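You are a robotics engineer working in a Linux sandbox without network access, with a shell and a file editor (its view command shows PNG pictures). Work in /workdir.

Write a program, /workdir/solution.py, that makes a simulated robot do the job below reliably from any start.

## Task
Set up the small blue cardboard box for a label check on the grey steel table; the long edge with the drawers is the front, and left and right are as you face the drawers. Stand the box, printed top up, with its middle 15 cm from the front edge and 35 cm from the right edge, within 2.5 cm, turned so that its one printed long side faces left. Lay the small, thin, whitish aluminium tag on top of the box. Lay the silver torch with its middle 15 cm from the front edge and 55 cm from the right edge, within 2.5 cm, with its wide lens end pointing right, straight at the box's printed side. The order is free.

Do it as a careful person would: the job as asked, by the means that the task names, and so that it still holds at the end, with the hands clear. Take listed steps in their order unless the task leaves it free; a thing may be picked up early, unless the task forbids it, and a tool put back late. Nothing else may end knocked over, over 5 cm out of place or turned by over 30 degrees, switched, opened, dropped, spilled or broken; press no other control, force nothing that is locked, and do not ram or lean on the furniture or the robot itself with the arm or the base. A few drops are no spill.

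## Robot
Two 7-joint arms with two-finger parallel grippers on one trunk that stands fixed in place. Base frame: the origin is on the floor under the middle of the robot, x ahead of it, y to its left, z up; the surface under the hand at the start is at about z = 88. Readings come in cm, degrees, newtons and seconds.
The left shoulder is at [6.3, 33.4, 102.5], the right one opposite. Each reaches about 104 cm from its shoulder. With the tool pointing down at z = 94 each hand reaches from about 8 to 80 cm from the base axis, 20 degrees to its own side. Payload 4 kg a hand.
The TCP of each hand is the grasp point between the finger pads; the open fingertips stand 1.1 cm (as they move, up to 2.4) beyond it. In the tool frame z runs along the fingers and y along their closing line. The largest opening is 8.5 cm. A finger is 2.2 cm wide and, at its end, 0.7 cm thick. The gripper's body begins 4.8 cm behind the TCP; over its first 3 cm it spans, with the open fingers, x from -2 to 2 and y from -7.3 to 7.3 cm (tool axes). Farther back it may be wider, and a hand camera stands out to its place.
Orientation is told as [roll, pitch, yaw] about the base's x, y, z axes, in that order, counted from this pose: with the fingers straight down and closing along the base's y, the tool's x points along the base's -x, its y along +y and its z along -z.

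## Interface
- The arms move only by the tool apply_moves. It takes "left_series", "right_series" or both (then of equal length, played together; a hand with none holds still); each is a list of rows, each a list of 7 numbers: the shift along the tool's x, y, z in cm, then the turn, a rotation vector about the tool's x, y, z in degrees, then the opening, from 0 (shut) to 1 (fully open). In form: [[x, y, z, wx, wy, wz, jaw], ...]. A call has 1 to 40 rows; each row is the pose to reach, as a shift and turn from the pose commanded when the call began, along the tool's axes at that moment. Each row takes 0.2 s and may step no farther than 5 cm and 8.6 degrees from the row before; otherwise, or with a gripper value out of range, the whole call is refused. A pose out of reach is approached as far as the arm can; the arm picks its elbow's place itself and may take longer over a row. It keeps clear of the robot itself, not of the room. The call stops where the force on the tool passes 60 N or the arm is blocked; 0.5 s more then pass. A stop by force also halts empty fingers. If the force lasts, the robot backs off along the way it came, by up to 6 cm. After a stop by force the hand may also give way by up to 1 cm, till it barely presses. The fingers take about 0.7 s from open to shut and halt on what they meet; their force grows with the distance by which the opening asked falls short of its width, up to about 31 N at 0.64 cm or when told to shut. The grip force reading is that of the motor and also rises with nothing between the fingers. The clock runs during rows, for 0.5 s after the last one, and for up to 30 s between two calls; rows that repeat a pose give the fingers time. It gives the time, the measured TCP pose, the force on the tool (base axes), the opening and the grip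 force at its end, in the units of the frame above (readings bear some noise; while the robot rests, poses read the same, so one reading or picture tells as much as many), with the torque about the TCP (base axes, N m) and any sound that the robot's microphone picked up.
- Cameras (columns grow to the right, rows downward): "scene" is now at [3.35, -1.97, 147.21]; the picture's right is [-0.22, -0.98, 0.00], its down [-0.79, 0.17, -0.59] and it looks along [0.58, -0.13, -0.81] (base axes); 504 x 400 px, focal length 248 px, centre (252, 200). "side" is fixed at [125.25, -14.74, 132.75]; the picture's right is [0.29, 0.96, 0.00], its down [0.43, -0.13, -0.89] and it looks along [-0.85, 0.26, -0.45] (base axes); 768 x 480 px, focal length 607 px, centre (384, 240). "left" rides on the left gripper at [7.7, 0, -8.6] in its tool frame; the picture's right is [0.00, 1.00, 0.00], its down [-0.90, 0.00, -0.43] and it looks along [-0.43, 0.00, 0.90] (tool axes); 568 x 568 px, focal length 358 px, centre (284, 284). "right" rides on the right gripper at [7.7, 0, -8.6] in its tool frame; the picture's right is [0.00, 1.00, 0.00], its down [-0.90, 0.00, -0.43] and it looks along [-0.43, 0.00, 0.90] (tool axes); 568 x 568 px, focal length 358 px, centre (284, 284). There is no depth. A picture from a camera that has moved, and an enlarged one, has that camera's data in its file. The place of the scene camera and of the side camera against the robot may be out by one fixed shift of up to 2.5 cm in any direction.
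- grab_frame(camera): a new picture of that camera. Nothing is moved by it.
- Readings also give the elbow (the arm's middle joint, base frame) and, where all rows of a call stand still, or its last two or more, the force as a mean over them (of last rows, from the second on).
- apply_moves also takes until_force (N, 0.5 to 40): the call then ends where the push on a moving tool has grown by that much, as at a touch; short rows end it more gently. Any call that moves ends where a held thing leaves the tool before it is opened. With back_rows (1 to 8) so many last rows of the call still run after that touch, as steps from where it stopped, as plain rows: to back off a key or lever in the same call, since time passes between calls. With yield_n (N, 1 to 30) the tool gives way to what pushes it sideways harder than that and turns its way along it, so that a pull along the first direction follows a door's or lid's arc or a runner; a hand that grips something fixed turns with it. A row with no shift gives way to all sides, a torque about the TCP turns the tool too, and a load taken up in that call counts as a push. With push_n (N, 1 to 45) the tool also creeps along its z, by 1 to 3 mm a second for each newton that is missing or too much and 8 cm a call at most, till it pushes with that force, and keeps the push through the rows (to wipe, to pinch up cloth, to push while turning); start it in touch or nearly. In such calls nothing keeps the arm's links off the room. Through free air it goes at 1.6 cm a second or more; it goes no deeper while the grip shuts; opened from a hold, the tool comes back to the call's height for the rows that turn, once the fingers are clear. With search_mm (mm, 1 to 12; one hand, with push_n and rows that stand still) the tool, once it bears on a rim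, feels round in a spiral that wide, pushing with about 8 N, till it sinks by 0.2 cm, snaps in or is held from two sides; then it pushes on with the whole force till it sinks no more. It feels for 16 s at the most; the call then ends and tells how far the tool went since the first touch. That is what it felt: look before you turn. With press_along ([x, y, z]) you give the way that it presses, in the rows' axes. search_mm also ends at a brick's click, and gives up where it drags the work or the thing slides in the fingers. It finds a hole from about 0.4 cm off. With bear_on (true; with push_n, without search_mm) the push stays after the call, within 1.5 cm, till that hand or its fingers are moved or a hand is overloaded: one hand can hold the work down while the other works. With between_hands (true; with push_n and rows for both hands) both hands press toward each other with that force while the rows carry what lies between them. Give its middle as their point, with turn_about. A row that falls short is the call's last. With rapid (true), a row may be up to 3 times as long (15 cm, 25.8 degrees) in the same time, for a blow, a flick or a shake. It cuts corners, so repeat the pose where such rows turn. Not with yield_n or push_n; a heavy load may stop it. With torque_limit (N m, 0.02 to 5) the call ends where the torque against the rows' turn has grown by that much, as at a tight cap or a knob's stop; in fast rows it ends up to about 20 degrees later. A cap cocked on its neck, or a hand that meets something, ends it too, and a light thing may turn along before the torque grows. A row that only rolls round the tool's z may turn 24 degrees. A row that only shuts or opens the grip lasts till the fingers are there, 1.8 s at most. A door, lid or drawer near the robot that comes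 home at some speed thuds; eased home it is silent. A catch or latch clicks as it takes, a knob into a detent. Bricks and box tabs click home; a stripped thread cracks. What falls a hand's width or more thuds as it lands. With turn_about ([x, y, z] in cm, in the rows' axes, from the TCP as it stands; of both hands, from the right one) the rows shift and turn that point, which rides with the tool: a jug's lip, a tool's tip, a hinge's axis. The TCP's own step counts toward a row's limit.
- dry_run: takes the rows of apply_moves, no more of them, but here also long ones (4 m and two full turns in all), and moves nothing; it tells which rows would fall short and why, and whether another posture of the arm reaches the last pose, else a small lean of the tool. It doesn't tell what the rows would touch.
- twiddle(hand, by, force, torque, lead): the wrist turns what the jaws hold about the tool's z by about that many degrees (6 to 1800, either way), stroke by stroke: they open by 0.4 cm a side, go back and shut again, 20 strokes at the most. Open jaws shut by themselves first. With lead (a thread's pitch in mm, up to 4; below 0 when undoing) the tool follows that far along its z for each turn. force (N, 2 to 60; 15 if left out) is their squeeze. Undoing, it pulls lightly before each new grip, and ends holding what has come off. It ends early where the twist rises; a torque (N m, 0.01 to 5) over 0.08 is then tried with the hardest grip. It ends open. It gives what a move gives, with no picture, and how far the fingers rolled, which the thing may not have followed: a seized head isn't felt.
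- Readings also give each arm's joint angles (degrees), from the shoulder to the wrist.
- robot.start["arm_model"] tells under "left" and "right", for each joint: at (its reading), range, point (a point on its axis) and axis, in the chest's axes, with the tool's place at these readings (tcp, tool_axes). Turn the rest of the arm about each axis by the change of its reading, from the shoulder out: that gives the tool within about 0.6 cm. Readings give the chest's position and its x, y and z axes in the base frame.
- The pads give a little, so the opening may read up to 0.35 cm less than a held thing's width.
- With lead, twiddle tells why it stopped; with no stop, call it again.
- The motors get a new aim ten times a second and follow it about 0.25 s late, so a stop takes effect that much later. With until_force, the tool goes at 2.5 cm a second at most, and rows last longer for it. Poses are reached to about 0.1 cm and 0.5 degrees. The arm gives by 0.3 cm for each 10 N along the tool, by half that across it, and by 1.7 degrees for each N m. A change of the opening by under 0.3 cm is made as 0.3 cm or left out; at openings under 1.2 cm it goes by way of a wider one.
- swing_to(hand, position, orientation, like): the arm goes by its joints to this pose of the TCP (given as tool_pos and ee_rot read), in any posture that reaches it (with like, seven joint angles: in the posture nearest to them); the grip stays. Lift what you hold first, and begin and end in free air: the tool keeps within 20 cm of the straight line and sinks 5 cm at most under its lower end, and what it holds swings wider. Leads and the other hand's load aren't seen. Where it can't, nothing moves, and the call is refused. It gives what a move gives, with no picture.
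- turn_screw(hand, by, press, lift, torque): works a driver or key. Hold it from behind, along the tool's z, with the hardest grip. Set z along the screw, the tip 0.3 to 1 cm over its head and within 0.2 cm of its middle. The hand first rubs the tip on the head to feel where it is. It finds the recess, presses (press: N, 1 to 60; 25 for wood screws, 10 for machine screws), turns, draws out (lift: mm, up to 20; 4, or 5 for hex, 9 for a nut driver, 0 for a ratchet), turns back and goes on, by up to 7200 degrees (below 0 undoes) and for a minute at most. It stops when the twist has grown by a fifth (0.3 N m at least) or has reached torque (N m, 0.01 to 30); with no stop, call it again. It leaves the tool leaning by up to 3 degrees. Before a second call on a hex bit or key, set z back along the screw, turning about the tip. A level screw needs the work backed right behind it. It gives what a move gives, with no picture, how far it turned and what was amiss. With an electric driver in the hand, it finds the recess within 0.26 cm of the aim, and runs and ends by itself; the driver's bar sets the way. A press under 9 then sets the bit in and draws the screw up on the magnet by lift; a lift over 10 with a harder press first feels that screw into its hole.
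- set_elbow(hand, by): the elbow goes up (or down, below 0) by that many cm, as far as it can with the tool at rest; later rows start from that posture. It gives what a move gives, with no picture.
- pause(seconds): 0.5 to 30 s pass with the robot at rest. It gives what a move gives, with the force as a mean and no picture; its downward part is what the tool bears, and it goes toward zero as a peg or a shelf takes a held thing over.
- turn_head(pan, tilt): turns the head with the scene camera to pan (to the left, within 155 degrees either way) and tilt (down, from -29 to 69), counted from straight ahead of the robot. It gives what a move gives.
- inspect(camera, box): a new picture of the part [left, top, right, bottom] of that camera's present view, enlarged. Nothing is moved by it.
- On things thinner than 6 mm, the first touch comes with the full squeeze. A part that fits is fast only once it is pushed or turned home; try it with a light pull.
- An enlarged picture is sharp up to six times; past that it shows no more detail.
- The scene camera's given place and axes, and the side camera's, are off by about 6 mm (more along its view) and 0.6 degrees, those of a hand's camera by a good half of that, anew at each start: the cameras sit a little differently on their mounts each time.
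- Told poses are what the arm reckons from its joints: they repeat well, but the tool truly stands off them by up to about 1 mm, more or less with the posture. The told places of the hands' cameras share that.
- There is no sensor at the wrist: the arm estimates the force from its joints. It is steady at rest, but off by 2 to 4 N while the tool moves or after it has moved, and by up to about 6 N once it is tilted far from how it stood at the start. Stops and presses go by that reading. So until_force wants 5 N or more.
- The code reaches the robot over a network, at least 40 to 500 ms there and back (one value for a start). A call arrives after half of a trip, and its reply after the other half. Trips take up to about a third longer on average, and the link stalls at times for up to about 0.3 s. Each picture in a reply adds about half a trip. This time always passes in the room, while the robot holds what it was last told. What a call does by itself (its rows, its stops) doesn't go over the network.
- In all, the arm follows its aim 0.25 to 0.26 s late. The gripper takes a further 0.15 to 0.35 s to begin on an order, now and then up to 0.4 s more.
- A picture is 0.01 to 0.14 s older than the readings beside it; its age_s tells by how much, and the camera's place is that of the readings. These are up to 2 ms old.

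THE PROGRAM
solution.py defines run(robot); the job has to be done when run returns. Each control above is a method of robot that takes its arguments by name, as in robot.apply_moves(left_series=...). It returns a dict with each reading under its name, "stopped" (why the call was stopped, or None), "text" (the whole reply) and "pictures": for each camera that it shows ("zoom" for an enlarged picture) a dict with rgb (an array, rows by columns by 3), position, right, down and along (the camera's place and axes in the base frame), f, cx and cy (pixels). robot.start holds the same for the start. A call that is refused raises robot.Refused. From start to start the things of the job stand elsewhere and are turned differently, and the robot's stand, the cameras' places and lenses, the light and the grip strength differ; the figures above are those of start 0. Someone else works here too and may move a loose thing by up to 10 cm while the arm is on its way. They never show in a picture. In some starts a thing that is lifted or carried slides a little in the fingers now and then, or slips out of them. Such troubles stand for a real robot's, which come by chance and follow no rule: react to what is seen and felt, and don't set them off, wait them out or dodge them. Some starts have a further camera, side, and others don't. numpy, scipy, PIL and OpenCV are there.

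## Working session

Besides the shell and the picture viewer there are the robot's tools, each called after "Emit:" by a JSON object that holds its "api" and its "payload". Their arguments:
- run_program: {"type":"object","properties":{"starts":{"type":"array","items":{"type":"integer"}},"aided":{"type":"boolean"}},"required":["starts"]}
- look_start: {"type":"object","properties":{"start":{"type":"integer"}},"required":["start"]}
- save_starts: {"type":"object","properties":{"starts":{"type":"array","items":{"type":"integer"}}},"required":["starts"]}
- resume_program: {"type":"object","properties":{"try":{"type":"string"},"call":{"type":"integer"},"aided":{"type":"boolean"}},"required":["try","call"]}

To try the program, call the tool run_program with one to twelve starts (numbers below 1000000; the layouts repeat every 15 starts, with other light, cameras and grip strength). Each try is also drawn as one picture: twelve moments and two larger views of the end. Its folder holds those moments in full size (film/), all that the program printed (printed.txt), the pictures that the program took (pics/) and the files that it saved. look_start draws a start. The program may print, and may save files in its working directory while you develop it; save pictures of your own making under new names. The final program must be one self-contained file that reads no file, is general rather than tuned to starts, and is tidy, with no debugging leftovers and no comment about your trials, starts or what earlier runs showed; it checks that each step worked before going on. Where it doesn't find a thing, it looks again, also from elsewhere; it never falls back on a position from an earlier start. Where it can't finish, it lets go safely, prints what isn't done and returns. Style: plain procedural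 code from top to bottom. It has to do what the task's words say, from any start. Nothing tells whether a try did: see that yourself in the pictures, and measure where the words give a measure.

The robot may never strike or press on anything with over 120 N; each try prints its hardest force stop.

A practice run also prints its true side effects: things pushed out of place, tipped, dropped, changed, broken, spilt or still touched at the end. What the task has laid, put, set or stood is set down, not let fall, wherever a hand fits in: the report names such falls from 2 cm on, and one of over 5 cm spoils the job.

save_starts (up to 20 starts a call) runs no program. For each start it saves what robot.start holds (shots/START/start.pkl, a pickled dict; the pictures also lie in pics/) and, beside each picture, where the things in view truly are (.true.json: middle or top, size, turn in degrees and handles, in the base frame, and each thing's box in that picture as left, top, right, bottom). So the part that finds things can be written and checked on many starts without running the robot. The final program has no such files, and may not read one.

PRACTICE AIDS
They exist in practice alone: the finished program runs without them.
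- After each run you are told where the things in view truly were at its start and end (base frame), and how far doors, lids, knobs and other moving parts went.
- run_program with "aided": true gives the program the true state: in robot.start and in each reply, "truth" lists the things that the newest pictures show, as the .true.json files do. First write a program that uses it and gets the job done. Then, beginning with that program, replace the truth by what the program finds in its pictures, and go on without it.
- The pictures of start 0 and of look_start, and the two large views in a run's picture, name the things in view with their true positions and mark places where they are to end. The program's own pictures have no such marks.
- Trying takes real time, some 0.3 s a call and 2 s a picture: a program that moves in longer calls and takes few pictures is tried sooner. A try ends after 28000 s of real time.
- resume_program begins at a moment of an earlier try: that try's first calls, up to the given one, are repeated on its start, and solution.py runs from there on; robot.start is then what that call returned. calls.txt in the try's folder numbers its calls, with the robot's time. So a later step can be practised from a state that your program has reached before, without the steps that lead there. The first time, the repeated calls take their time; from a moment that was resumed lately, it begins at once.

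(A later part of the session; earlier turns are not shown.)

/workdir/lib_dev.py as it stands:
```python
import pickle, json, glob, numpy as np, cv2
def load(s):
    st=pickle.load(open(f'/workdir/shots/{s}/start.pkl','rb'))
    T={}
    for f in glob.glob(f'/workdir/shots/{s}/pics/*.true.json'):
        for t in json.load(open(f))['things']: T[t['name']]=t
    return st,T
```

View /workdir/pics/sheet_right.png

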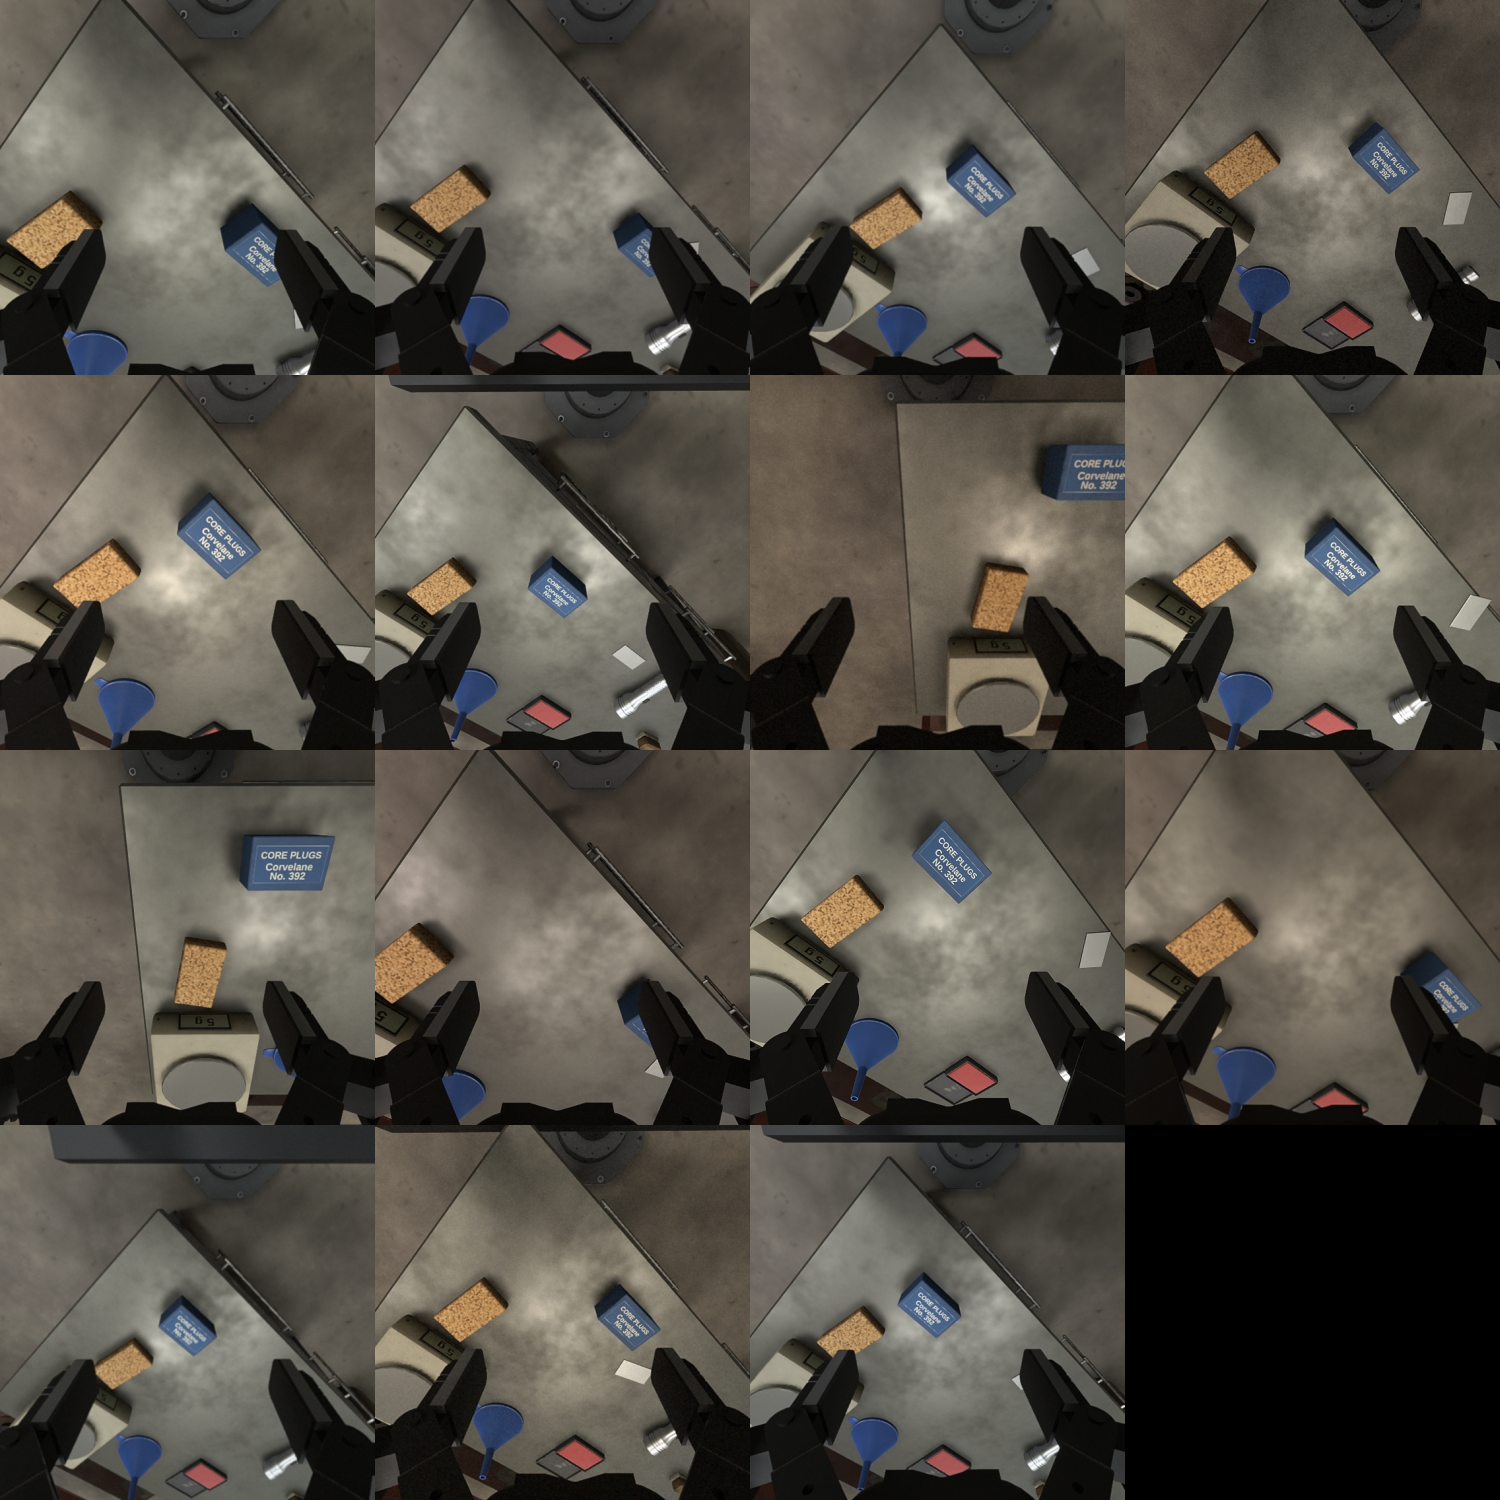

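View /workdir/pics/sheet_side.png

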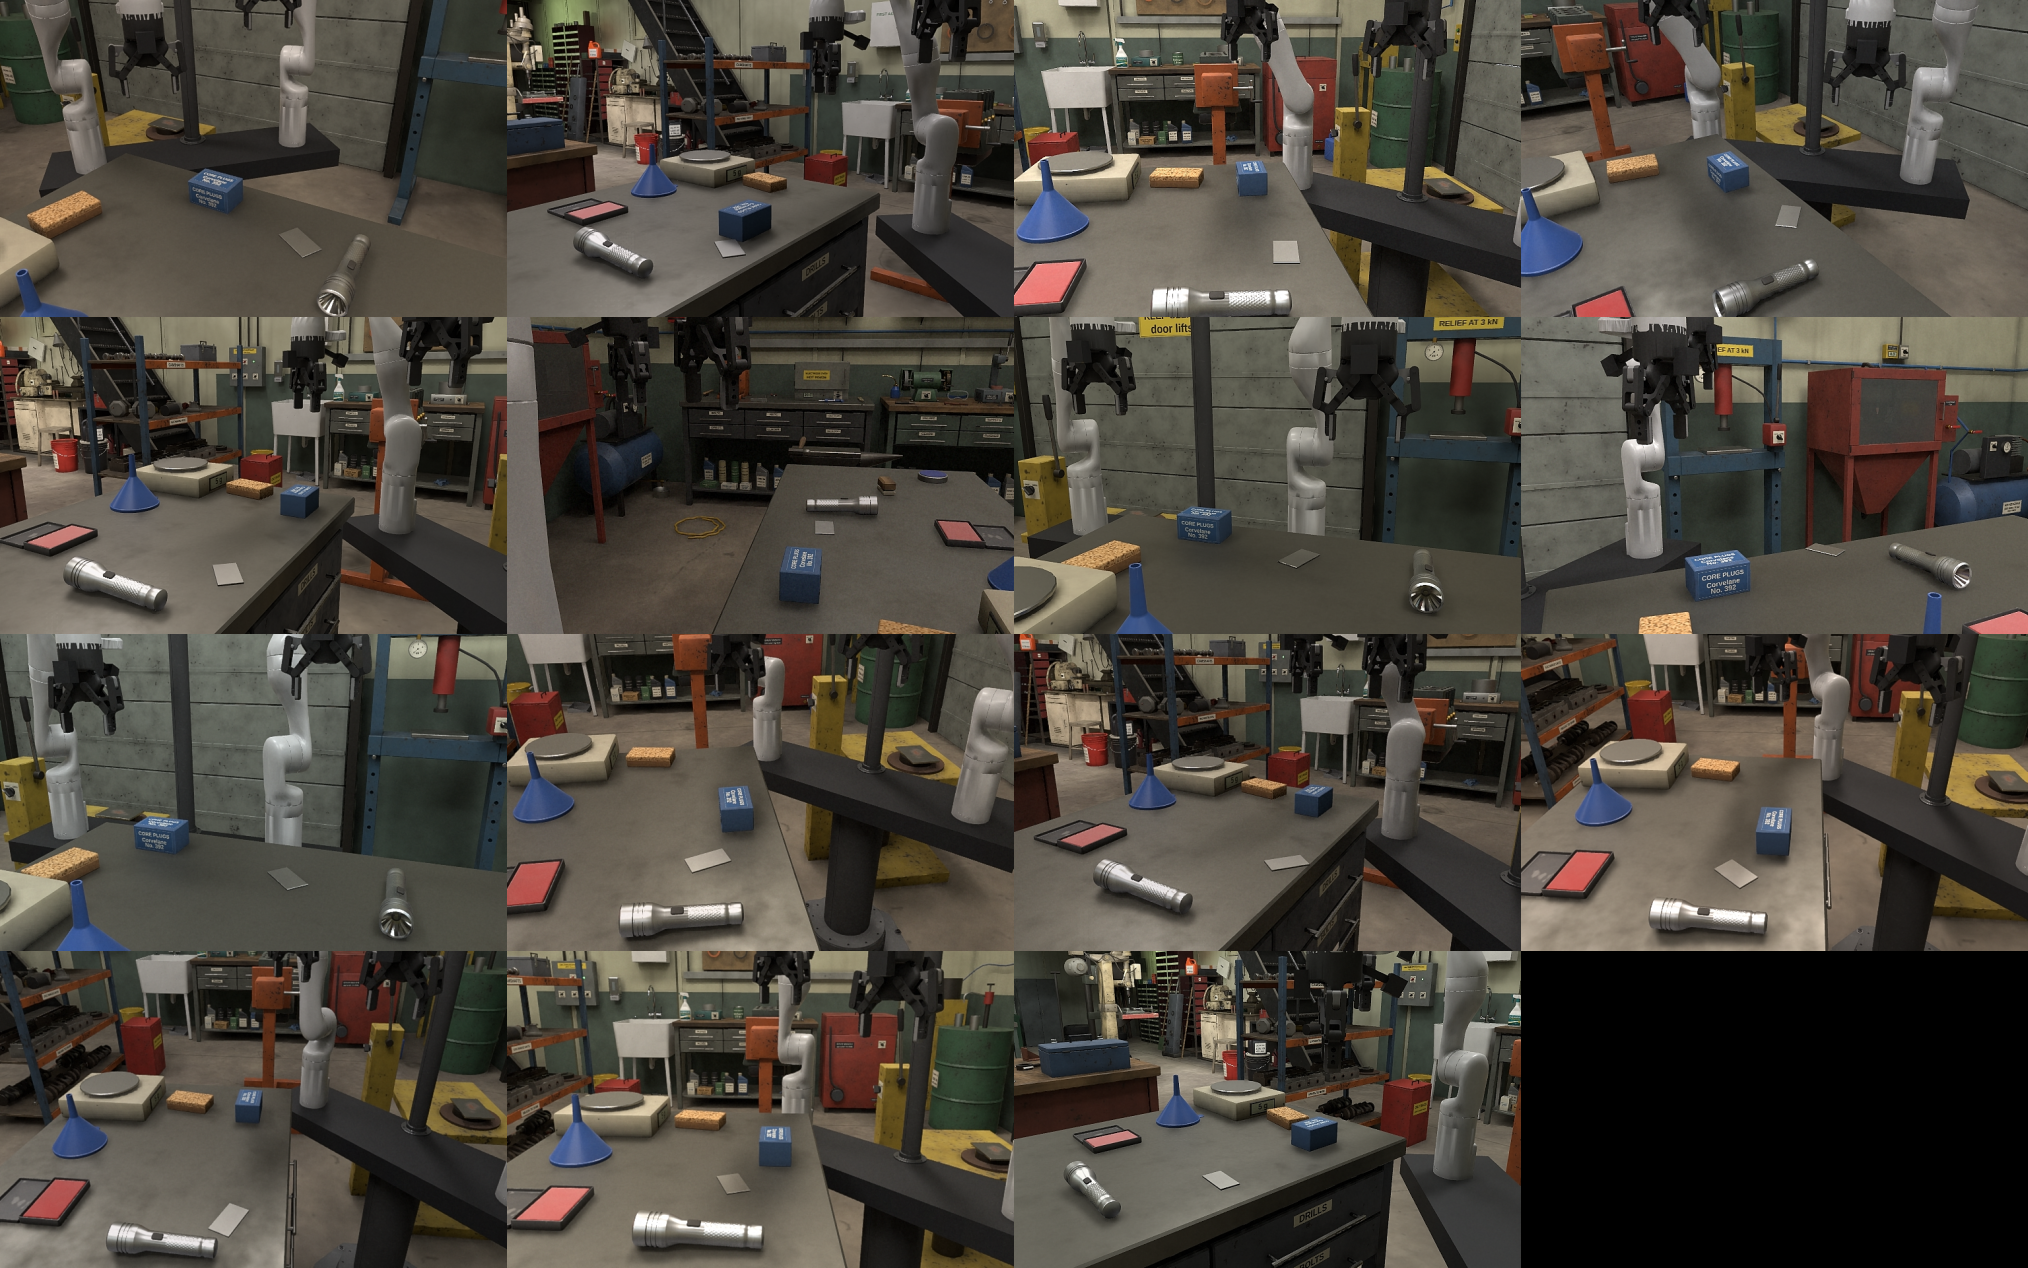

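```bash
cd /workdir; python3 -c "
from lib_dev import *
for s in range(15):
    st,T=load(s)
    tb=T['marking out table']; a=np.radians(tb['yaw']); ex=np.array([np.cos(a),np.sin(a)]); ey=np.array([-ex[1],ex[0]])
    O=np.array(tb['centre'][:2])+55*ex-30*ey; U=-ex; V=ey
    def d(p): return '%3.0f/%3.0f'%(np.linalg.norm(p-[6,33]),np.linalg.norm(p-[6,-33]))
    c=lambda n: np.array(T[n]['centre'][:2])
    print(s,'robot',np.round([-O@U,-O@V]),'box',d(c('parts box')),'boxgoal',d(O+35*U+15*V),'tag',d(c('aluminium plate')),'torch',d(np.array(T['torch']['handles'][0][:2])),'torchgoal',d(O+57.3*U+15*V), st['left_joint angles'],st['right_joint angles'])
"
cat > solution.py <<'E'
import numpy as np, time, pickle
from scipy.spatial.transform import Rotation as Rot
R0=np.diag([-1.,1,-1])
def pose(r,h): return np.array(r[h+'_tool_pos']), Rot.from_euler('xyz',r[h+'_ee_rot'],degrees=True).as_matrix()@R0
def tool(yaw,pitch=0): return Rot.from_euler('ZY',[yaw,pitch],degrees=True).as_matrix()@R0
def run(robot):
    S={'r':robot.start}
    log=[]
    def go(h,p,R,jaw,step=3,**k):
        p0,Ra=pose(S['r'],h)
        d=Ra.T@(np.array(p)-p0); w=Rot.from_matrix(Ra.T@R).as_rotvec(degrees=True)
        n=int(max(1,np.ceil(np.linalg.norm(d)/step),np.ceil(np.linalg.norm(w)/7)))
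        rows=[[*(d*(i+1)/n),*(w*(i+1)/n),jaw] for i in range(n)]
        t=time.time()
        r=robot.apply_moves(**{h+'_series':rows},**k); S['r']=r
        print('go',h,p,jaw,'->',r[h+'_tool_pos'],r[h+'_ee_rot'],r[h+'_opening'],r[h+'_finger_force'],r[h+'_ft_force'],r[h+'_joint angles'],r['stopped'],list(r['pictures']),r['t'],round(time.time()-t,1))
        return r
    print([m for m in dir(robot) if not m.startswith('_')])
    print(robot.start.keys())
    r=go('left',[45,25,115],tool(40),1); print(r['text']); print(r.keys())
    d=robot.dry_run(left_series=[[-30,0,20,0,0,0,1],[-60,0,20,0,0,0,1]]); print(d.keys(), d['text'])
    d=robot.dry_run(left_series=[[0,0,0,0,0,90,1],[0,0,0,0,0,-170,1]]); print(d['text'])
    d=robot.dry_run(left_series=[[0,0,0,0,0,-90,1]]); print(d['text'])
    z=robot.inspect(camera='scene',box=[130,70,330,230]); print(z['text'],{k:(v if k!='rgb' else v.shape) for k,v in z['pictures']['zoom'].items()})
    z=robot.grab_frame(camera='left'); print(z.keys(),z['text'],list(z['pictures']))
    for jaw in (1,0.8,0.65,0.5,0.35,0):
        go('right',[48,-20,95],tool(0),jaw)
        go('right',[48,-20,95],tool(0),jaw)
        go('right',[48,-20,91],tool(0),jaw)
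        r=go('right',[48,-20,88.2],tool(0),jaw,step=0.1,until_force=5)
        if jaw==1: print(r['text'])
        go('right',[48,-20,95],tool(0),jaw)
    go('right',[40,-35,115],tool(0),1)
    go('left',[60,20,110],tool(100),1)
    go('left',[60,20,110],tool(135),1)
    r=go('left',[78,17,99],tool(135,30),1)
    print(r['pictures']['left']['along'],tool(135,30)@[-0.43,0,0.9])
    z=robot.inspect(camera='left',box=[100,50,468,418])
    z=robot.inspect(camera='side',box=[420,330,600,480])
    z=robot.inspect(camera='side',box=[150,0,300,160])
E
```

```text
0 robot [ -5. -35.] box  63/ 59 boxgoal  70/ 63 tag  73/ 79 torch  80/ 89 torchgoal  77/ 84 [34.7, 4.7, 1.9, 76.3, -0.2, 99.0, 147.1] [-0.4, 19.8, -39.4, 80.7, 12.5, 83.8, 141.4]
1 robot [ -0. -35.] box  66/ 64 boxgoal  70/ 59 tag  66/ 72 torch  80/ 89 torchgoal  75/ 80 [26.5, 4.2, -5.9, 71.9, 0.5, 103.9, 147.8] [1.9, 15.9, -32.5, 71.5, 8.4, 95.0, 147.3]
2 robot [ -0. -35.] box  65/ 43 boxgoal  70/ 59 tag  66/ 70 torch  79/ 86 torchgoal  75/ 80 [26.3, 10.4, -14.4, 78.0, 2.6, 91.9, 139.6] [123.8, -25.1, 76.9, 84.4, 24.9, 100.5, 136.7]
3 robot [  5. -30.] box  59/ 43 boxgoal  64/ 52 tag  57/ 61 torch  72/ 78 torchgoal  69/ 73 [-0.3, 17.5, -35.9, 81.7, 10.2, 84.0, 144.6] [131.2, -25.4, 80.5, 78.7, 25.9, 104.1, 135.2]
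4 robot [ -0. -35.] box  63/ 40 boxgoal  70/ 59 tag  66/ 73 torch  79/ 87 torchgoal  75/ 80 [33.2, 6.2, -1.1, 75.4, 0.1, 98.5, 145.7] [-27.8, 11.2, -54.8, 86.1, 9.1, 87.5, 153.1]
5 robot [  5. -35.] box  65/ 47 boxgoal  69/ 54 tag  72/ 72 torch  77/ 82 torchgoal  73/ 75 [26.7, 4.3, -6.7, 79.8, 0.5, 95.9, 146.7] [33.0, 4.5, 0.5, 75.0, -0.1, 100.3, 147.5]
6 robot [  5. -25.] box  30/ 58 boxgoal  34/ 72 tag  32/ 79 torch  43/ 98 torchgoal  39/ 92 [-1.5, 12.9, 30.4, 81.7, -6.5, 87.1, -148.3] [47.1, 20.1, 1.4, 66.2, -0.5, 93.7, 134.2]
7 robot [ -5. -30.] box  60/ 51 boxgoal  65/ 62 tag  59/ 75 torch  77/ 87 torchgoal  73/ 83 [28.1, -0.3, 0.1, 76.3, -0.1, 103.9, 152.0] [13.1, 18.6, -23.3, 70.0, 7.3, 92.7, 145.1]
8 robot [  5. -25.] box  33/ 55 boxgoal  34/ 72 tag  35/ 82 torch  44/ 99 torchgoal  39/ 92 [-43.8, -5.6, -13.3, 86.2, -1.3, 99.3, -149.7] [50.0, 22.9, 2.3, 64.2, -0.9, 92.9, 132.0]
9 robot [ -5. -35.] box  64/ 65 boxgoal  70/ 63 tag  74/ 79 torch  82/ 93 torchgoal  77/ 84 [0.8, 13.1, -29.1, 74.5, 6.3, 93.9, 151.2] [-0.4, 19.8, -39.3, 80.7, 12.5, 83.7, 141.5]
10 robot [  5. -30.] box  63/ 33 boxgoal  64/ 52 tag  55/ 60 torch  72/ 82 torchgoal  69/ 73 [34.4, 12.6, -7.2, 69.5, 1.6, 98.0, 139.0] [-40.8, 19.5, -81.8, 78.6, 19.5, 98.0, 142.4]
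11 robot [ -0. -30.] box  60/ 62 boxgoal  64/ 57 tag  69/ 73 torch  74/ 85 torchgoal  71/ 78 [0.6, 14.1, -30.9, 75.1, 7.2, 92.7, 149.6] [-15.7, 18.5, -54.5, 81.1, 14.9, 88.0, 142.1]
12 robot [ -0. -35.] box  66/ 41 boxgoal  70/ 59 tag  70/ 77 torch  79/ 86 torchgoal  75/ 80 [32.1, 9.3, -5.5, 69.1, 0.9, 101.6, 142.7] [99.2, -9.7, 60.1, 79.9, 8.6, 104.9, 142.7]
13 robot [ -0. -25.] box  53/ 52 boxgoal  60/ 56 tag  63/ 65 torch  70/ 83 torchgoal  66/ 77 [-18.1, 16.4, -54.7, 77.7, 13.3, 92.5, 145.3] [29.7, 7.6, -6.6, 74.1, 0.7, 98.5, 144.1]
14 robot [ -0. -30.] box  61/ 41 boxgoal  64/ 57 tag  62/ 67 torch  76/ 89 torchgoal  71/ 78 [-7.2, 16.3, -43.1, 76.5, 11.0, 91.5, 145.6] [32.3, 4.6, -0.5, 75.1, 0.0, 100.3, 147.4]
```

Emit:
{"api": "run_program", "payload": {"starts": [0], "aided": true}}

```text
start 0: the program crashed; ended at 56 s after 40 calls; force stops 0; side effects: none; picture: runs/002_start0/film.png
truly, at the start (base frame, cm): parts box middle [57.3, -3.9, 90.5], turned 45.0 degrees; marking out table middle [88.4, -3.5, 44.0], turned -135.0 degrees; aluminium plate middle [74.3, 7.0, 88.1], turned -166.0 degrees; torch middle [84.5, 10.7, 90.2], turned -45.0 degrees; sanding block middle [55.7, -32.0, 89.5], turned -55.0 degrees; marking out table drills drawer middle [60.2, -9.6, 74.2], slid to 0.0 (shut 0.0, open 28.8); piston balance pan middle [71.3, -46.1, 94.3], slid to 0.0 (shut -0.1, open 0.4); piston balance middle [70.6, -45.4, 90.7], turned -135.0 degrees
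truly, at the end (base frame, cm): parts box middle [57.3, -3.9, 90.5], turned 45.0 degrees; marking out table middle [88.4, -3.5, 44.0], turned -135.0 degrees; aluminium plate middle [74.3, 7.0, 88.1], turned -166.0 degrees; torch middle [84.5, 10.7, 90.2], turned -45.0 degrees; sanding block middle [55.7, -32.0, 89.5], turned -55.0 degrees; marking out table vee blocks drawer middle [94.5, 24.7, 74.2], slid to 0.0 (shut 0.0, open 28.8); felt dauber middle [108.2, 16.3, 89.9], turned -125.0 degrees; ink pad middle [99.0, -14.1, 88.8], turned -135.0 degrees; piston balance pan middle [71.3, -46.1, 94.3], slid to 0.0 (shut -0.1, open 0.4); piston balance middle [70.6, -45.4, 90.7], turned -135.0 degrees; marking out table drills drawer middle [60.2, -9.6, 74.2], slid to 0.0 (shut 0.0, open 28.8); marking out table pastes drawer middle [94.5, 24.7, 62.7], slid to 0.0 (shut 0.0, open 28.8)
truly, parts that move: marking out table drills drawer slides from 0 (shut) to 288 (open) mm: 0 at the start, 0 to 0 on the way, 0 at the end; piston balance pan slides from -1 (shut) to 4 (open) mm: 0 at the start, 0 to 0 on the way, 0 at the end; marking out table bolts drawer slides from 0 (shut) to 288 (open) mm: 0 at the start, 0 to 0 on the way, 0 at the end; marking out table vee blocks drawer slides from 0 (shut) to 288 (open) mm: 0 at the start, 0 to 0 on the way, 0 at the end; marking out table pastes drawer slides from 0 (shut) to 288 (open) mm: 0 at the start, 0 to 0 on the way, 0 at the end
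.8, -36.6, 99.0, 21.2, 56.9, 143.3] None [] 36.9 3.3
go right [48, -20, 88.2] 0.35 -> [47.93, -20.01, 90.31] [0.1, -0.1, 0.0] 3.04 0.1 [1.0, -0.5, 0.4] [-7.3, 31.4, -36.2, 99.6, 21.8, 56.0, 142.8] stopped in row 11 (right hand): the force on the tool changed by as much as was asked; the commanded pose now lies on the row's line, as far along as the tool got [] 39.8 9.2
go right [48, -20, 95] 0.35 -> [48.05, -20.01, 95.11] [0.1, -0.2, 0.0] 3.04 0.1 [2.0, -0.4, -1.6] [-8.9, 28.0, -38.3, 95.1, 19.0, 63.4, 145.3] None [] 40.7 3.5
go right [48, -20, 95] 0 -> [47.98, -19.99, 94.9] [-0.3, 0.4, 0.0] 0.0 22.9 [0.8, -0.1, -0.2] [-8.4, 28.5, -38.1, 94.6, 19.2, 64.1, 145.0] None [] 42.0 4.1
go right [48, -20, 95] 0 -> [48.07, -20.0, 95.05] [0.1, -0.2, 0.0] 0.0 22.9 [1.0, -0.1, 0.9] [-8.9, 28.0, -38.3, 95.0, 19.0, 63.4, 145.2] None [] 42.8 2.9
go right [48, -20, 91] 0 -> [47.91, -20.01, 90.97] [0.1, -0.2, 0.0] 0.0 23.4 [-0.4, 0.5, 0.3] [-7.8, 30.9, -36.9, 99.1, 21.5, 57.0, 143.0] None [] 43.8 3.4
go right [48, -20, 88.2] 0 -> [47.92, -20.04, 90.37] [0.1, -0.1, 0.0] 0.0 23.0 [-1.1, 0.5, 0.0] [-7.6, 31.4, -36.6, 99.6, 22.0, 56.1, 142.6] stopped in row 8 (right hand): the force on the tool changed by as much as was asked; the commanded pose now lies on the row's line, as far along as the tool got [] 45.9 7.6
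go right [48, -20, 95] 0 -> [48.0, -19.94, 95.01] [-0.2, 0.2, 0.0] 0.0 23.3 [0.0, -0.4, -0.9] [-8.7, 28.4, -38.5, 94.6, 19.4, 64.1, 144.8] None [] 46.9 4.2
go right [40, -35, 115] 1 -> [40.12, -35.09, 115.0] [-0.1, 0.0, 0.1] 8.53 0.0 [1.8, -0.5, -0.7] [-53.9, 9.1, -59.6, 82.2, 8.0, 93.2, 175.1] None [] 49.3 8.3
go left [60, 20, 110] 1 -> [59.99, 20.01, 109.9] [0.0, 0.1, 100.3] 8.53 0.1 [0.0, -0.5, -1.5] [22.5, 35.8, 22.0, 47.8, -12.9, 98.2, 73.5] None [] 51.8 8.7
go left [60, 20, 110] 1 -> [59.98, 19.94, 110.07] [0.0, 0.2, 135.0] 8.53 0.1 [0.2, -1.1, -1.4] [25.9, 36.4, 30.6, 47.9, -18.0, 99.1, 41.5] None [] 53.3 6.1
go left [78, 17, 99] 1 -> [78.0, 16.97, 99.06] [0.1, 29.5, 134.6] 8.53 0.0 [-1.1, 1.1, -1.4] [13.0, 47.0, 20.2, 54.0, -39.4, 62.9, 56.6] None [] 55.5 7.8
Traceback (most recent call last):
  File "solution.py", line 37, in run
    print(r['pictures']['left']['along'],tool(135,30)@[-0.43,0,0.9])
          ~~~~~~~~~~~~~^^^^^^^^
KeyError: 'left'
```

```bash
cd /workdir; ls runs runs/002_start0 runs/002_start0/*/ | head -60; cut -c1-330 runs/002_start0/printed.txt | head -110; head -5 runs/002_start0/calls.txt | cut -c1-300
```

```text
runs:
002_start0

runs/002_start0:
calls.txt
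film
film.png
pics
printed.txt
solution.py

runs/002_start0/film/:
00_0s.png
01_6s.png
02_11s.png
03_11s.png
04_19s.png
05_26s.png
06_33s.png
07_40s.png
08_46s.png
09_46s.png
10_52s.png
11_56s.png

runs/002_start0/pics/:
000_left.json
000_left.png
000_right.json
000_right.png
000_scene.json
000_scene.png
000_side.json
000_side.png
005_zoom.json
005_zoom.png
006_left.json
006_left.png
['Refused', 'start']
dict_keys(['stopped', 'text', 't', 'left_tool_pos', 'left_ee_rot', 'left_ft_force', 'left_moment', 'left_opening', 'left_finger_force', 'left_joint angles', 'left_elbow', 'right_tool_pos', 'right_ee_rot', 'right_ft_force', 'right_moment', 'right_opening', 'right_finger_force', 'right_joint angles', 'right_elbow', 'chest position
go left [45, 25, 115] 1 -> [45.03, 25.05, 114.99] [0.0, 0.4, 40.1] 8.53 0.1 [1.3, 0.0, -0.2] [21.3, 11.6, 13.4, 74.5, -3.0, 94.4, 131.5] None [] 1.9 5.0
t: 1.9
left_tool_pos: [45.03, 25.05, 114.99]
left_ee_rot: [0.0, 0.4, 40.1]
left_ft_force: [1.3, 0.0, -0.2]
left_moment: [-0.09, 0.21, -0.01]
left_opening: 8.53
left_finger_force: 0.1
left_joint angles: [21.3, 11.6, 13.4, 74.5, -3.0, 94.4, 131.5]
left_elbow: [14.21, 30.41, 143.68]
right_tool_pos: [43.94, -13.71, 108.06]
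right_ee_rot: [0.1, -0.1, 0.0]
right_ft_force: [-0.3, -0.3, 0.8]
right_moment: [0.16, -0.06, -0.02]
right_opening: 8.53
right_finger_force: 0.2
right_joint angles: [-0.4, 19.8, -39.4, 80.7, 12.5, 83.8, 141.4]
right_elbow: [19.91, -33.8, 142.19]
left joints allow a turn about the tool's z of: [40.0, -350.0]
chest position: [-0.01, -0.02, 102.49]
chest axes: [[1.0, 0.0, 0.0], [0.0, 1.0, 0.0], [0.0, 0.0, 1.0]]
head pan, tilt: [-12.5, 53.8]
dict_keys(['stopped', 'text', 't', 'left_tool_pos', 'left_ee_rot', 'left_ft_force', 'left_moment', 'left_opening', 'left_finger_force', 'left_joint angles', 'left_elbow', 'right_tool_pos', 'right_ee_rot', 'right_ft_force', 'right_moment', 'right_opening', 'right_finger_force', 'right_joint angles', 'right_elbow', "left joints al
dict_keys(['stopped', 'text', 'left hand would fall short', 'truth', 'pictures']) left hand would fall short: row 2 (row 2: joint 4 at its end (1 is at the shoulder); short by 22.2 cm and 0.0 degrees; no clear posture reaches the last pose from here)
every row is in reach
every row is in reach
2.50 times; it has an f, cx and cy of its own {'position': array([  3.35,  -1.98, 147.21]), 'right': array([-0.2158, -0.9764,  0.    ]), 'down': array([-0.7876,  0.174 , -0.5911]), 'along': array([ 0.5772, -0.1275, -0.8066]), 'f': 621.0, 'cx': 307.0, 'cy': 325.0, 'age_s': 0.043, 'rgb': (400, 504, 3)}
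dict_keys(['stopped', 'text', 'taken', 'truth', 'pictures']) taken ['left']
go right [48, -20, 95] 1 -> [48.0, -19.99, 94.92] [0.1, 0.0, 0.0] 8.53 0.0 [1.6, 1.1, 1.5] [-7.4, 27.6, -35.9, 95.1, 17.6, 63.0, 146.5] None [] 4.0 4.8
go right [48, -20, 95] 1 -> [47.95, -20.1, 95.03] [0.1, -0.1, 0.0] 8.53 0.0 [2.0, 0.7, 0.3] [-7.5, 27.4, -35.9, 95.2, 17.6, 63.1, 146.6] None [] 4.8 2.3
go right [48, -20, 91] 1 -> [48.05, -20.01, 90.98] [-0.4, 0.3, 0.0] 8.53 0.0 [-0.9, -0.4, -0.8] [-5.9, 30.8, -34.4, 98.4, 20.3, 57.6, 144.1] None [] 5.8 2.9
go right [48, -20, 88.2] 1 -> [48.01, -19.9, 89.04] [0.0, 0.1, 0.0] 8.53 0.9 [-0.8, 1.0, 1.4] [-5.6, 32.2, -33.8, 100.3, 21.4, 54.2, 143.1] stopped in row 23 (right hand): the force on the tool changed by as much as was asked; the commanded pose now lies on the row's line, as far along as the tool got [] 10.9 15.8
t: 10.9
left_tool_pos: [45.01, 25.01, 115.02]
left_ee_rot: [0.0, 0.3, 40.0]
left_ft_force: [0.0, -0.8, -1.8]
left_moment: [0.24, 0.21, 0.04]
left_opening: 8.53
left_finger_force: 0.0
left_joint angles: [21.4, 11.6, 13.4, 74.5, -2.9, 94.4, 131.5]
left_elbow: [14.21, 30.41, 143.68]
right_tool_pos: [48.01, -19.9, 89.04]
right_ee_rot: [0.0, 0.1, 0.0]
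right_ft_force: [-0.8, 1.0, 1.4]
right_moment: [0.01, -0.13, 0.12]
right_opening: 8.53
right_finger_force: 0.9
right_joint angles: [-5.6, 32.2, -33.8, 100.3, 21.4, 54.2, 143.1]
right_elbow: [27.99, -35.81, 138.3]
right joints allow a turn about the tool's z of: [360.0, -70.0]
chest position: [-0.01, -0.02, 102.49]
chest axes: [[1.0, 0.0, 0.0], [0.0, 1.0, 0.0], [0.0, 0.0, 1.0]]
head pan, tilt: [-12.5, 53.8]
stopped in row 23 (right hand): the force on the tool changed by as much as was asked; the commanded pose now lies on the row's line, as far along as the tool got
go right [48, -20, 95] 1 -> [47.99, -20.07, 95.01] [0.1, -0.2, 0.0] 8.53 0.1 [3.5, -1.3, -1.5] [-7.9, 27.5, -36.5, 95.3, 18.0, 63.0, 146.2] None [] 11.9 3.0
go right [48, -20, 95] 0.8 -> [47.95, -19.97, 94.99] [0.1, -0.2, 0.0] 6.85 0.0 [2.1, -0.8, -1.2] [-7.7, 27.6, -36.5, 95.2, 18.0, 63.0, 146.1] None [] 13.2 3.2
go right [48, -20, 95] 0.8 -> [47.96, -20.01, 95.01] [-0.3, 0.3, 0.0] 6.85 0.1 [0.2, -0.4, -1.2] [-7.4, 27.9, -36.4, 94.7, 18.1, 63.8, 146.0] None [] 14.0 2.5
go right [48, -20, 91] 0.8 -> [48.01, -20.0, 90.94] [0.3, 0.2, 0.0] 6.85 0.1 [1.3, 0.1, -0.4] [-6.9, 30.9, -35.3, 98.7, 20.3, 57.0, 144.2] None [] 15.0 2.7
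go right [48, -20, 88.2] 0.8 -> [48.05, -19.96, 89.65] [0.1, -0.3, -0.1] 6.85 0.1 [0.6, -1.2, -0.2] [-6.3, 31.6, -34.6, 100.2, 21.5, 54.6, 143.0] stopped in row 17 (right hand): the force on the tool changed by as much as was asked; the commanded pose now lies on the row's line, as far along as the tool got [] 19.0 12.0
go right [48, -20, 95] 0.8 -> [47.99, -20.03, 94.97] [-0.2, 0.2, -0.1] 6.85 0.1 [-0.3, -1.0, 2.1] [-7.8, 27.9, -36.9, 94.8, 18.4, 63.6, 145.7] None [] 19.9 2.9
go right [48, -20, 95] 0.65 -> [48.0, -20.02, 94.99] [0.3, 0.1, 0.0] 5.52 0.1 [-0.3, -1.2, 0.3] [-8.3, 27.8, -37.1, 95.0, 18.1, 63.2, 146.1] None [] 21.2 3.6
go right [48, -20, 95] 0.65 -> [48.04, -19.99, 95.07] [-0.4, -0.3, -0.1] 5.52 0.0 [1.0, -0.1, -0.1] [-7.6, 27.7, -36.8, 95.1, 18.7, 63.3, 145.4] None [] 22.0 2.4
go right [48, -20, 91] 0.65 -> [47.97, -19.93, 90.93] [0.3, 0.0, 0.5] 5.52 0.0 [-0.4, 0.5, 1.0] [-7.2, 30.9, -35.8, 98.9, 20.7, 56.9, 144.3] None [] 22.9 3.2
go right [48, -20, 88.2] 0.65 -> [47.99, -19.98, 89.98] [0.2, 0.0, -0.1] 5.52 0.4 [0.0, -0.6, 1.7] [-6.8, 31.6, -35.3, 99.7, 21.3, 55.5, 143.2] stopped in row 13 (right hand): the force on the tool changed by as much as was asked; the commanded pose now lies on the row's line, as far along as the tool got [] 26.2 11.9
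go right [48, -20, 95] 0.65 -> [47.95, -20.07, 95.02] [-0.2, 0.0, 0.0] 5.52 0.0 [1.1, -0.1, -0.8] [-8.2, 27.8, -37.4, 95.1, 18.7, 63.5, 145.5] None [] 27.2 2.7
go right [48, -20, 95] 0.5 -> [48.03, -19.91, 94.9] [-0.2, 0.0, 0.0] 4.24 0.0 [0.8, -0.2, 0.2] [-7.9, 28.1, -37.3, 94.9, 18.9, 63.4, 145.2] None [] 28.4 3.1
go right [48, -20, 95] 0.5 -> [47.99, -20.02, 95.0] [0.3, -0.2, 0.0] 4.24 0.1 [0.2, 0.8, 1.4] [-8.6, 27.8, -37.6, 95.2, 18.4, 63.1, 145.8] None [] 29.2 1.9
go right [48, -20, 91] 0.5 -> [47.96, -20.0, 91.06] [-0.2, 0.4, 0.0] 4.24 0.1 [0.6, 1.3, -0.1] [-7.1, 31.1, -36.0, 98.4, 21.0, 57.9, 143.5] None [] 30.2 2.7
go right [48, -20, 88.2] 0.5 -> [48.01, -19.98, 90.21] [-0.1, 0.4, 0.0] 4.2 0.1 [-1.2, -0.7, 0.7] [-6.8, 31.8, -35.7, 99.0, 21.6, 56.6, 143.0] stopped in row 10 (right hand): the force on the tool changed by as much as was asked; the commanded pose now lies on the row's line, as far along as the tool got [] 32.8 7.6
go right [48, -20, 95] 0.5 -> [47.98, -20.07, 95.06] [0.3, -0.3, 0.0] 4.24 0.0 [-0.2, -0.1, 0.5] [-8.9, 27.8, -38.0, 95.3, 18.6, 63.1, 145.7] None [] 33.8 3.4
go right [48, -20, 95] 0.35 -> [48.03, -20.03, 94.89] [-0.2, -0.1, 0.0] 3.04 0.1 [0.0, -0.4, 1.0] [-8.3, 28.1, -37.7, 95.1, 19.1, 63.3, 145.1] None [] 35.2 4.1
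go right [48, -20, 95] 0.35 -> [48.04, -19.91, 95.01] [-0.1, 0.3, 0.0] 3.04 0.0 [1.1, -1.0, -0.8] [-8.3, 28.4, -37.8, 94.4, 18.8, 64.1, 145.3] None [] 36.0 2.3
go right [48, -20, 91] 0.35 -> [47.98, -19.98, 91.04] [0.3, -0.2, -0.1] 3.04 0.2 [1.0, 0.9, -0.2] [-7.7, 30.8, -36.6, 99.0, 21.2, 56.9, 143.3] None [] 36.9 3.3
go right [48, -20, 88.2] 0.35 -> [47.93, -20.01, 90.31] [0.1, -0.1, 0.0] 3.04 0.1 [1.0, -0.5, 0.4] [-7.3, 31.4, -36.2, 99.6, 21.8, 56.0, 142.8] stopped in row 11 (right hand): the force on the tool changed by as much as was asked; the commanded pose now lies on the row's line, as far along as the tool got [] 39.8 9.2
go right [48, -20, 95] 0.35 -> [48.05, -20.01, 95.11] [0.1, -0.2, 0.0] 3.04 0.1 [2.0, -0.4, -1.6] [-8.9, 28.0, -38.3, 95.1, 19.0, 63.4, 145.3] None [] 40.7 3.5
go right [48, -20, 95] 0 -> [47.98, -19.99, 94.9] [-0.3, 0.4, 0.0] 0.0 22.9 [0.8, -0.1, -0.2] [-8.4, 28.5, -38.1, 94.6, 19.2, 64.1, 145.0] None [] 42.0 4.1
go right [48, -20, 95] 0 -> [48.07, -20.0, 95.05] [0.1, -0.2, 0.0] 0.0 22.9 [1.0, -0.1, 0.9] [-8.9, 28.0, -38.3, 95.0, 19.0, 63.4, 145.2] None [] 42.8 2.9
go right [48, -20, 91] 0 -> [47.91, -20.01, 90.97] [0.1, -0.2, 0.0] 0.0 23.4 [-0.4, 0.5, 0.3] [-7.8, 30.9, -36.9, 99.1, 21.5, 57.0, 143.0] None [] 43.8 3.4
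go right [48, -20, 88.2] 0 -> [47.92, -20.04, 90.37] [0.1, -0.1, 0.0] 0.0 23.0 [-1.1, 0.5, 0.0] [-7.6, 31.4, -36.6, 99.6, 22.0, 56.1, 142.6] stopped in row 8 (right hand): the force on the tool changed by as much as was asked; the commanded pose now lies on the row's line, as far along as the tool got [] 45.9 7.6
go right [48, -20, 95] 0 -> [48.0, -19.94, 95.01] [-0.2, 0.2, 0.0] 0.0 23.3 [0.0, -0.4, -0.9] [-8.7, 28.4, -38.5, 94.6, 19.4, 64.1, 144.8] None [] 46.9 4.2
go right [40, -35, 115] 1 -> [40.12, -35.09, 115.0] [-0.1, 0.0, 0.1] 8.53 0.0 [1.8, -0.5, -0.7] [-53.9, 9.1, -59.6, 82.2, 8.0, 93.2, 175.1] None [] 49.3 8.3
go left [60, 20, 110] 1 -> [59.99, 20.01, 109.9] [0.0, 0.1, 100.3] 8.53 0.1 [0.0, -0.5, -1.5] [22.5, 35.8, 22.0, 47.8, -12.9, 98.2, 73.5] None [] 51.8 8.7
go left [60, 20, 110] 1 -> [59.98, 19.94, 110.07] [0.0, 0.2, 135.0] 8.53 0.1 [0.2, -1.1, -1.4] [25.9, 36.4, 30.6, 47.9, -18.0, 99.1, 41.5] None [] 53.3 6.1
go left [78, 17, 99] 1 -> [78.0, 16.97, 99.06] [0.1, 29.5, 134.6] 8.53 0.0 [-1.1, 1.1, -1.4] [13.0, 47.0, 20.2, 54.0, -39.4, 62.9, 56.6] None [] 55.5 7.8
Traceback (most recent call last):
  File "solution.py", line 37, in run
    print(r['pictures']['left']['along'],tool(135,30)@[-0.43,0,0.9])
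          ~~~~~~~~~~~~~^^^^^^^^
KeyError: 'left'
1 1.9 s apply_moves
2 2.0 s dry_run
3 2.0 s dry_run
4 2.1 s dry_run
5 2.2 s inspect
```

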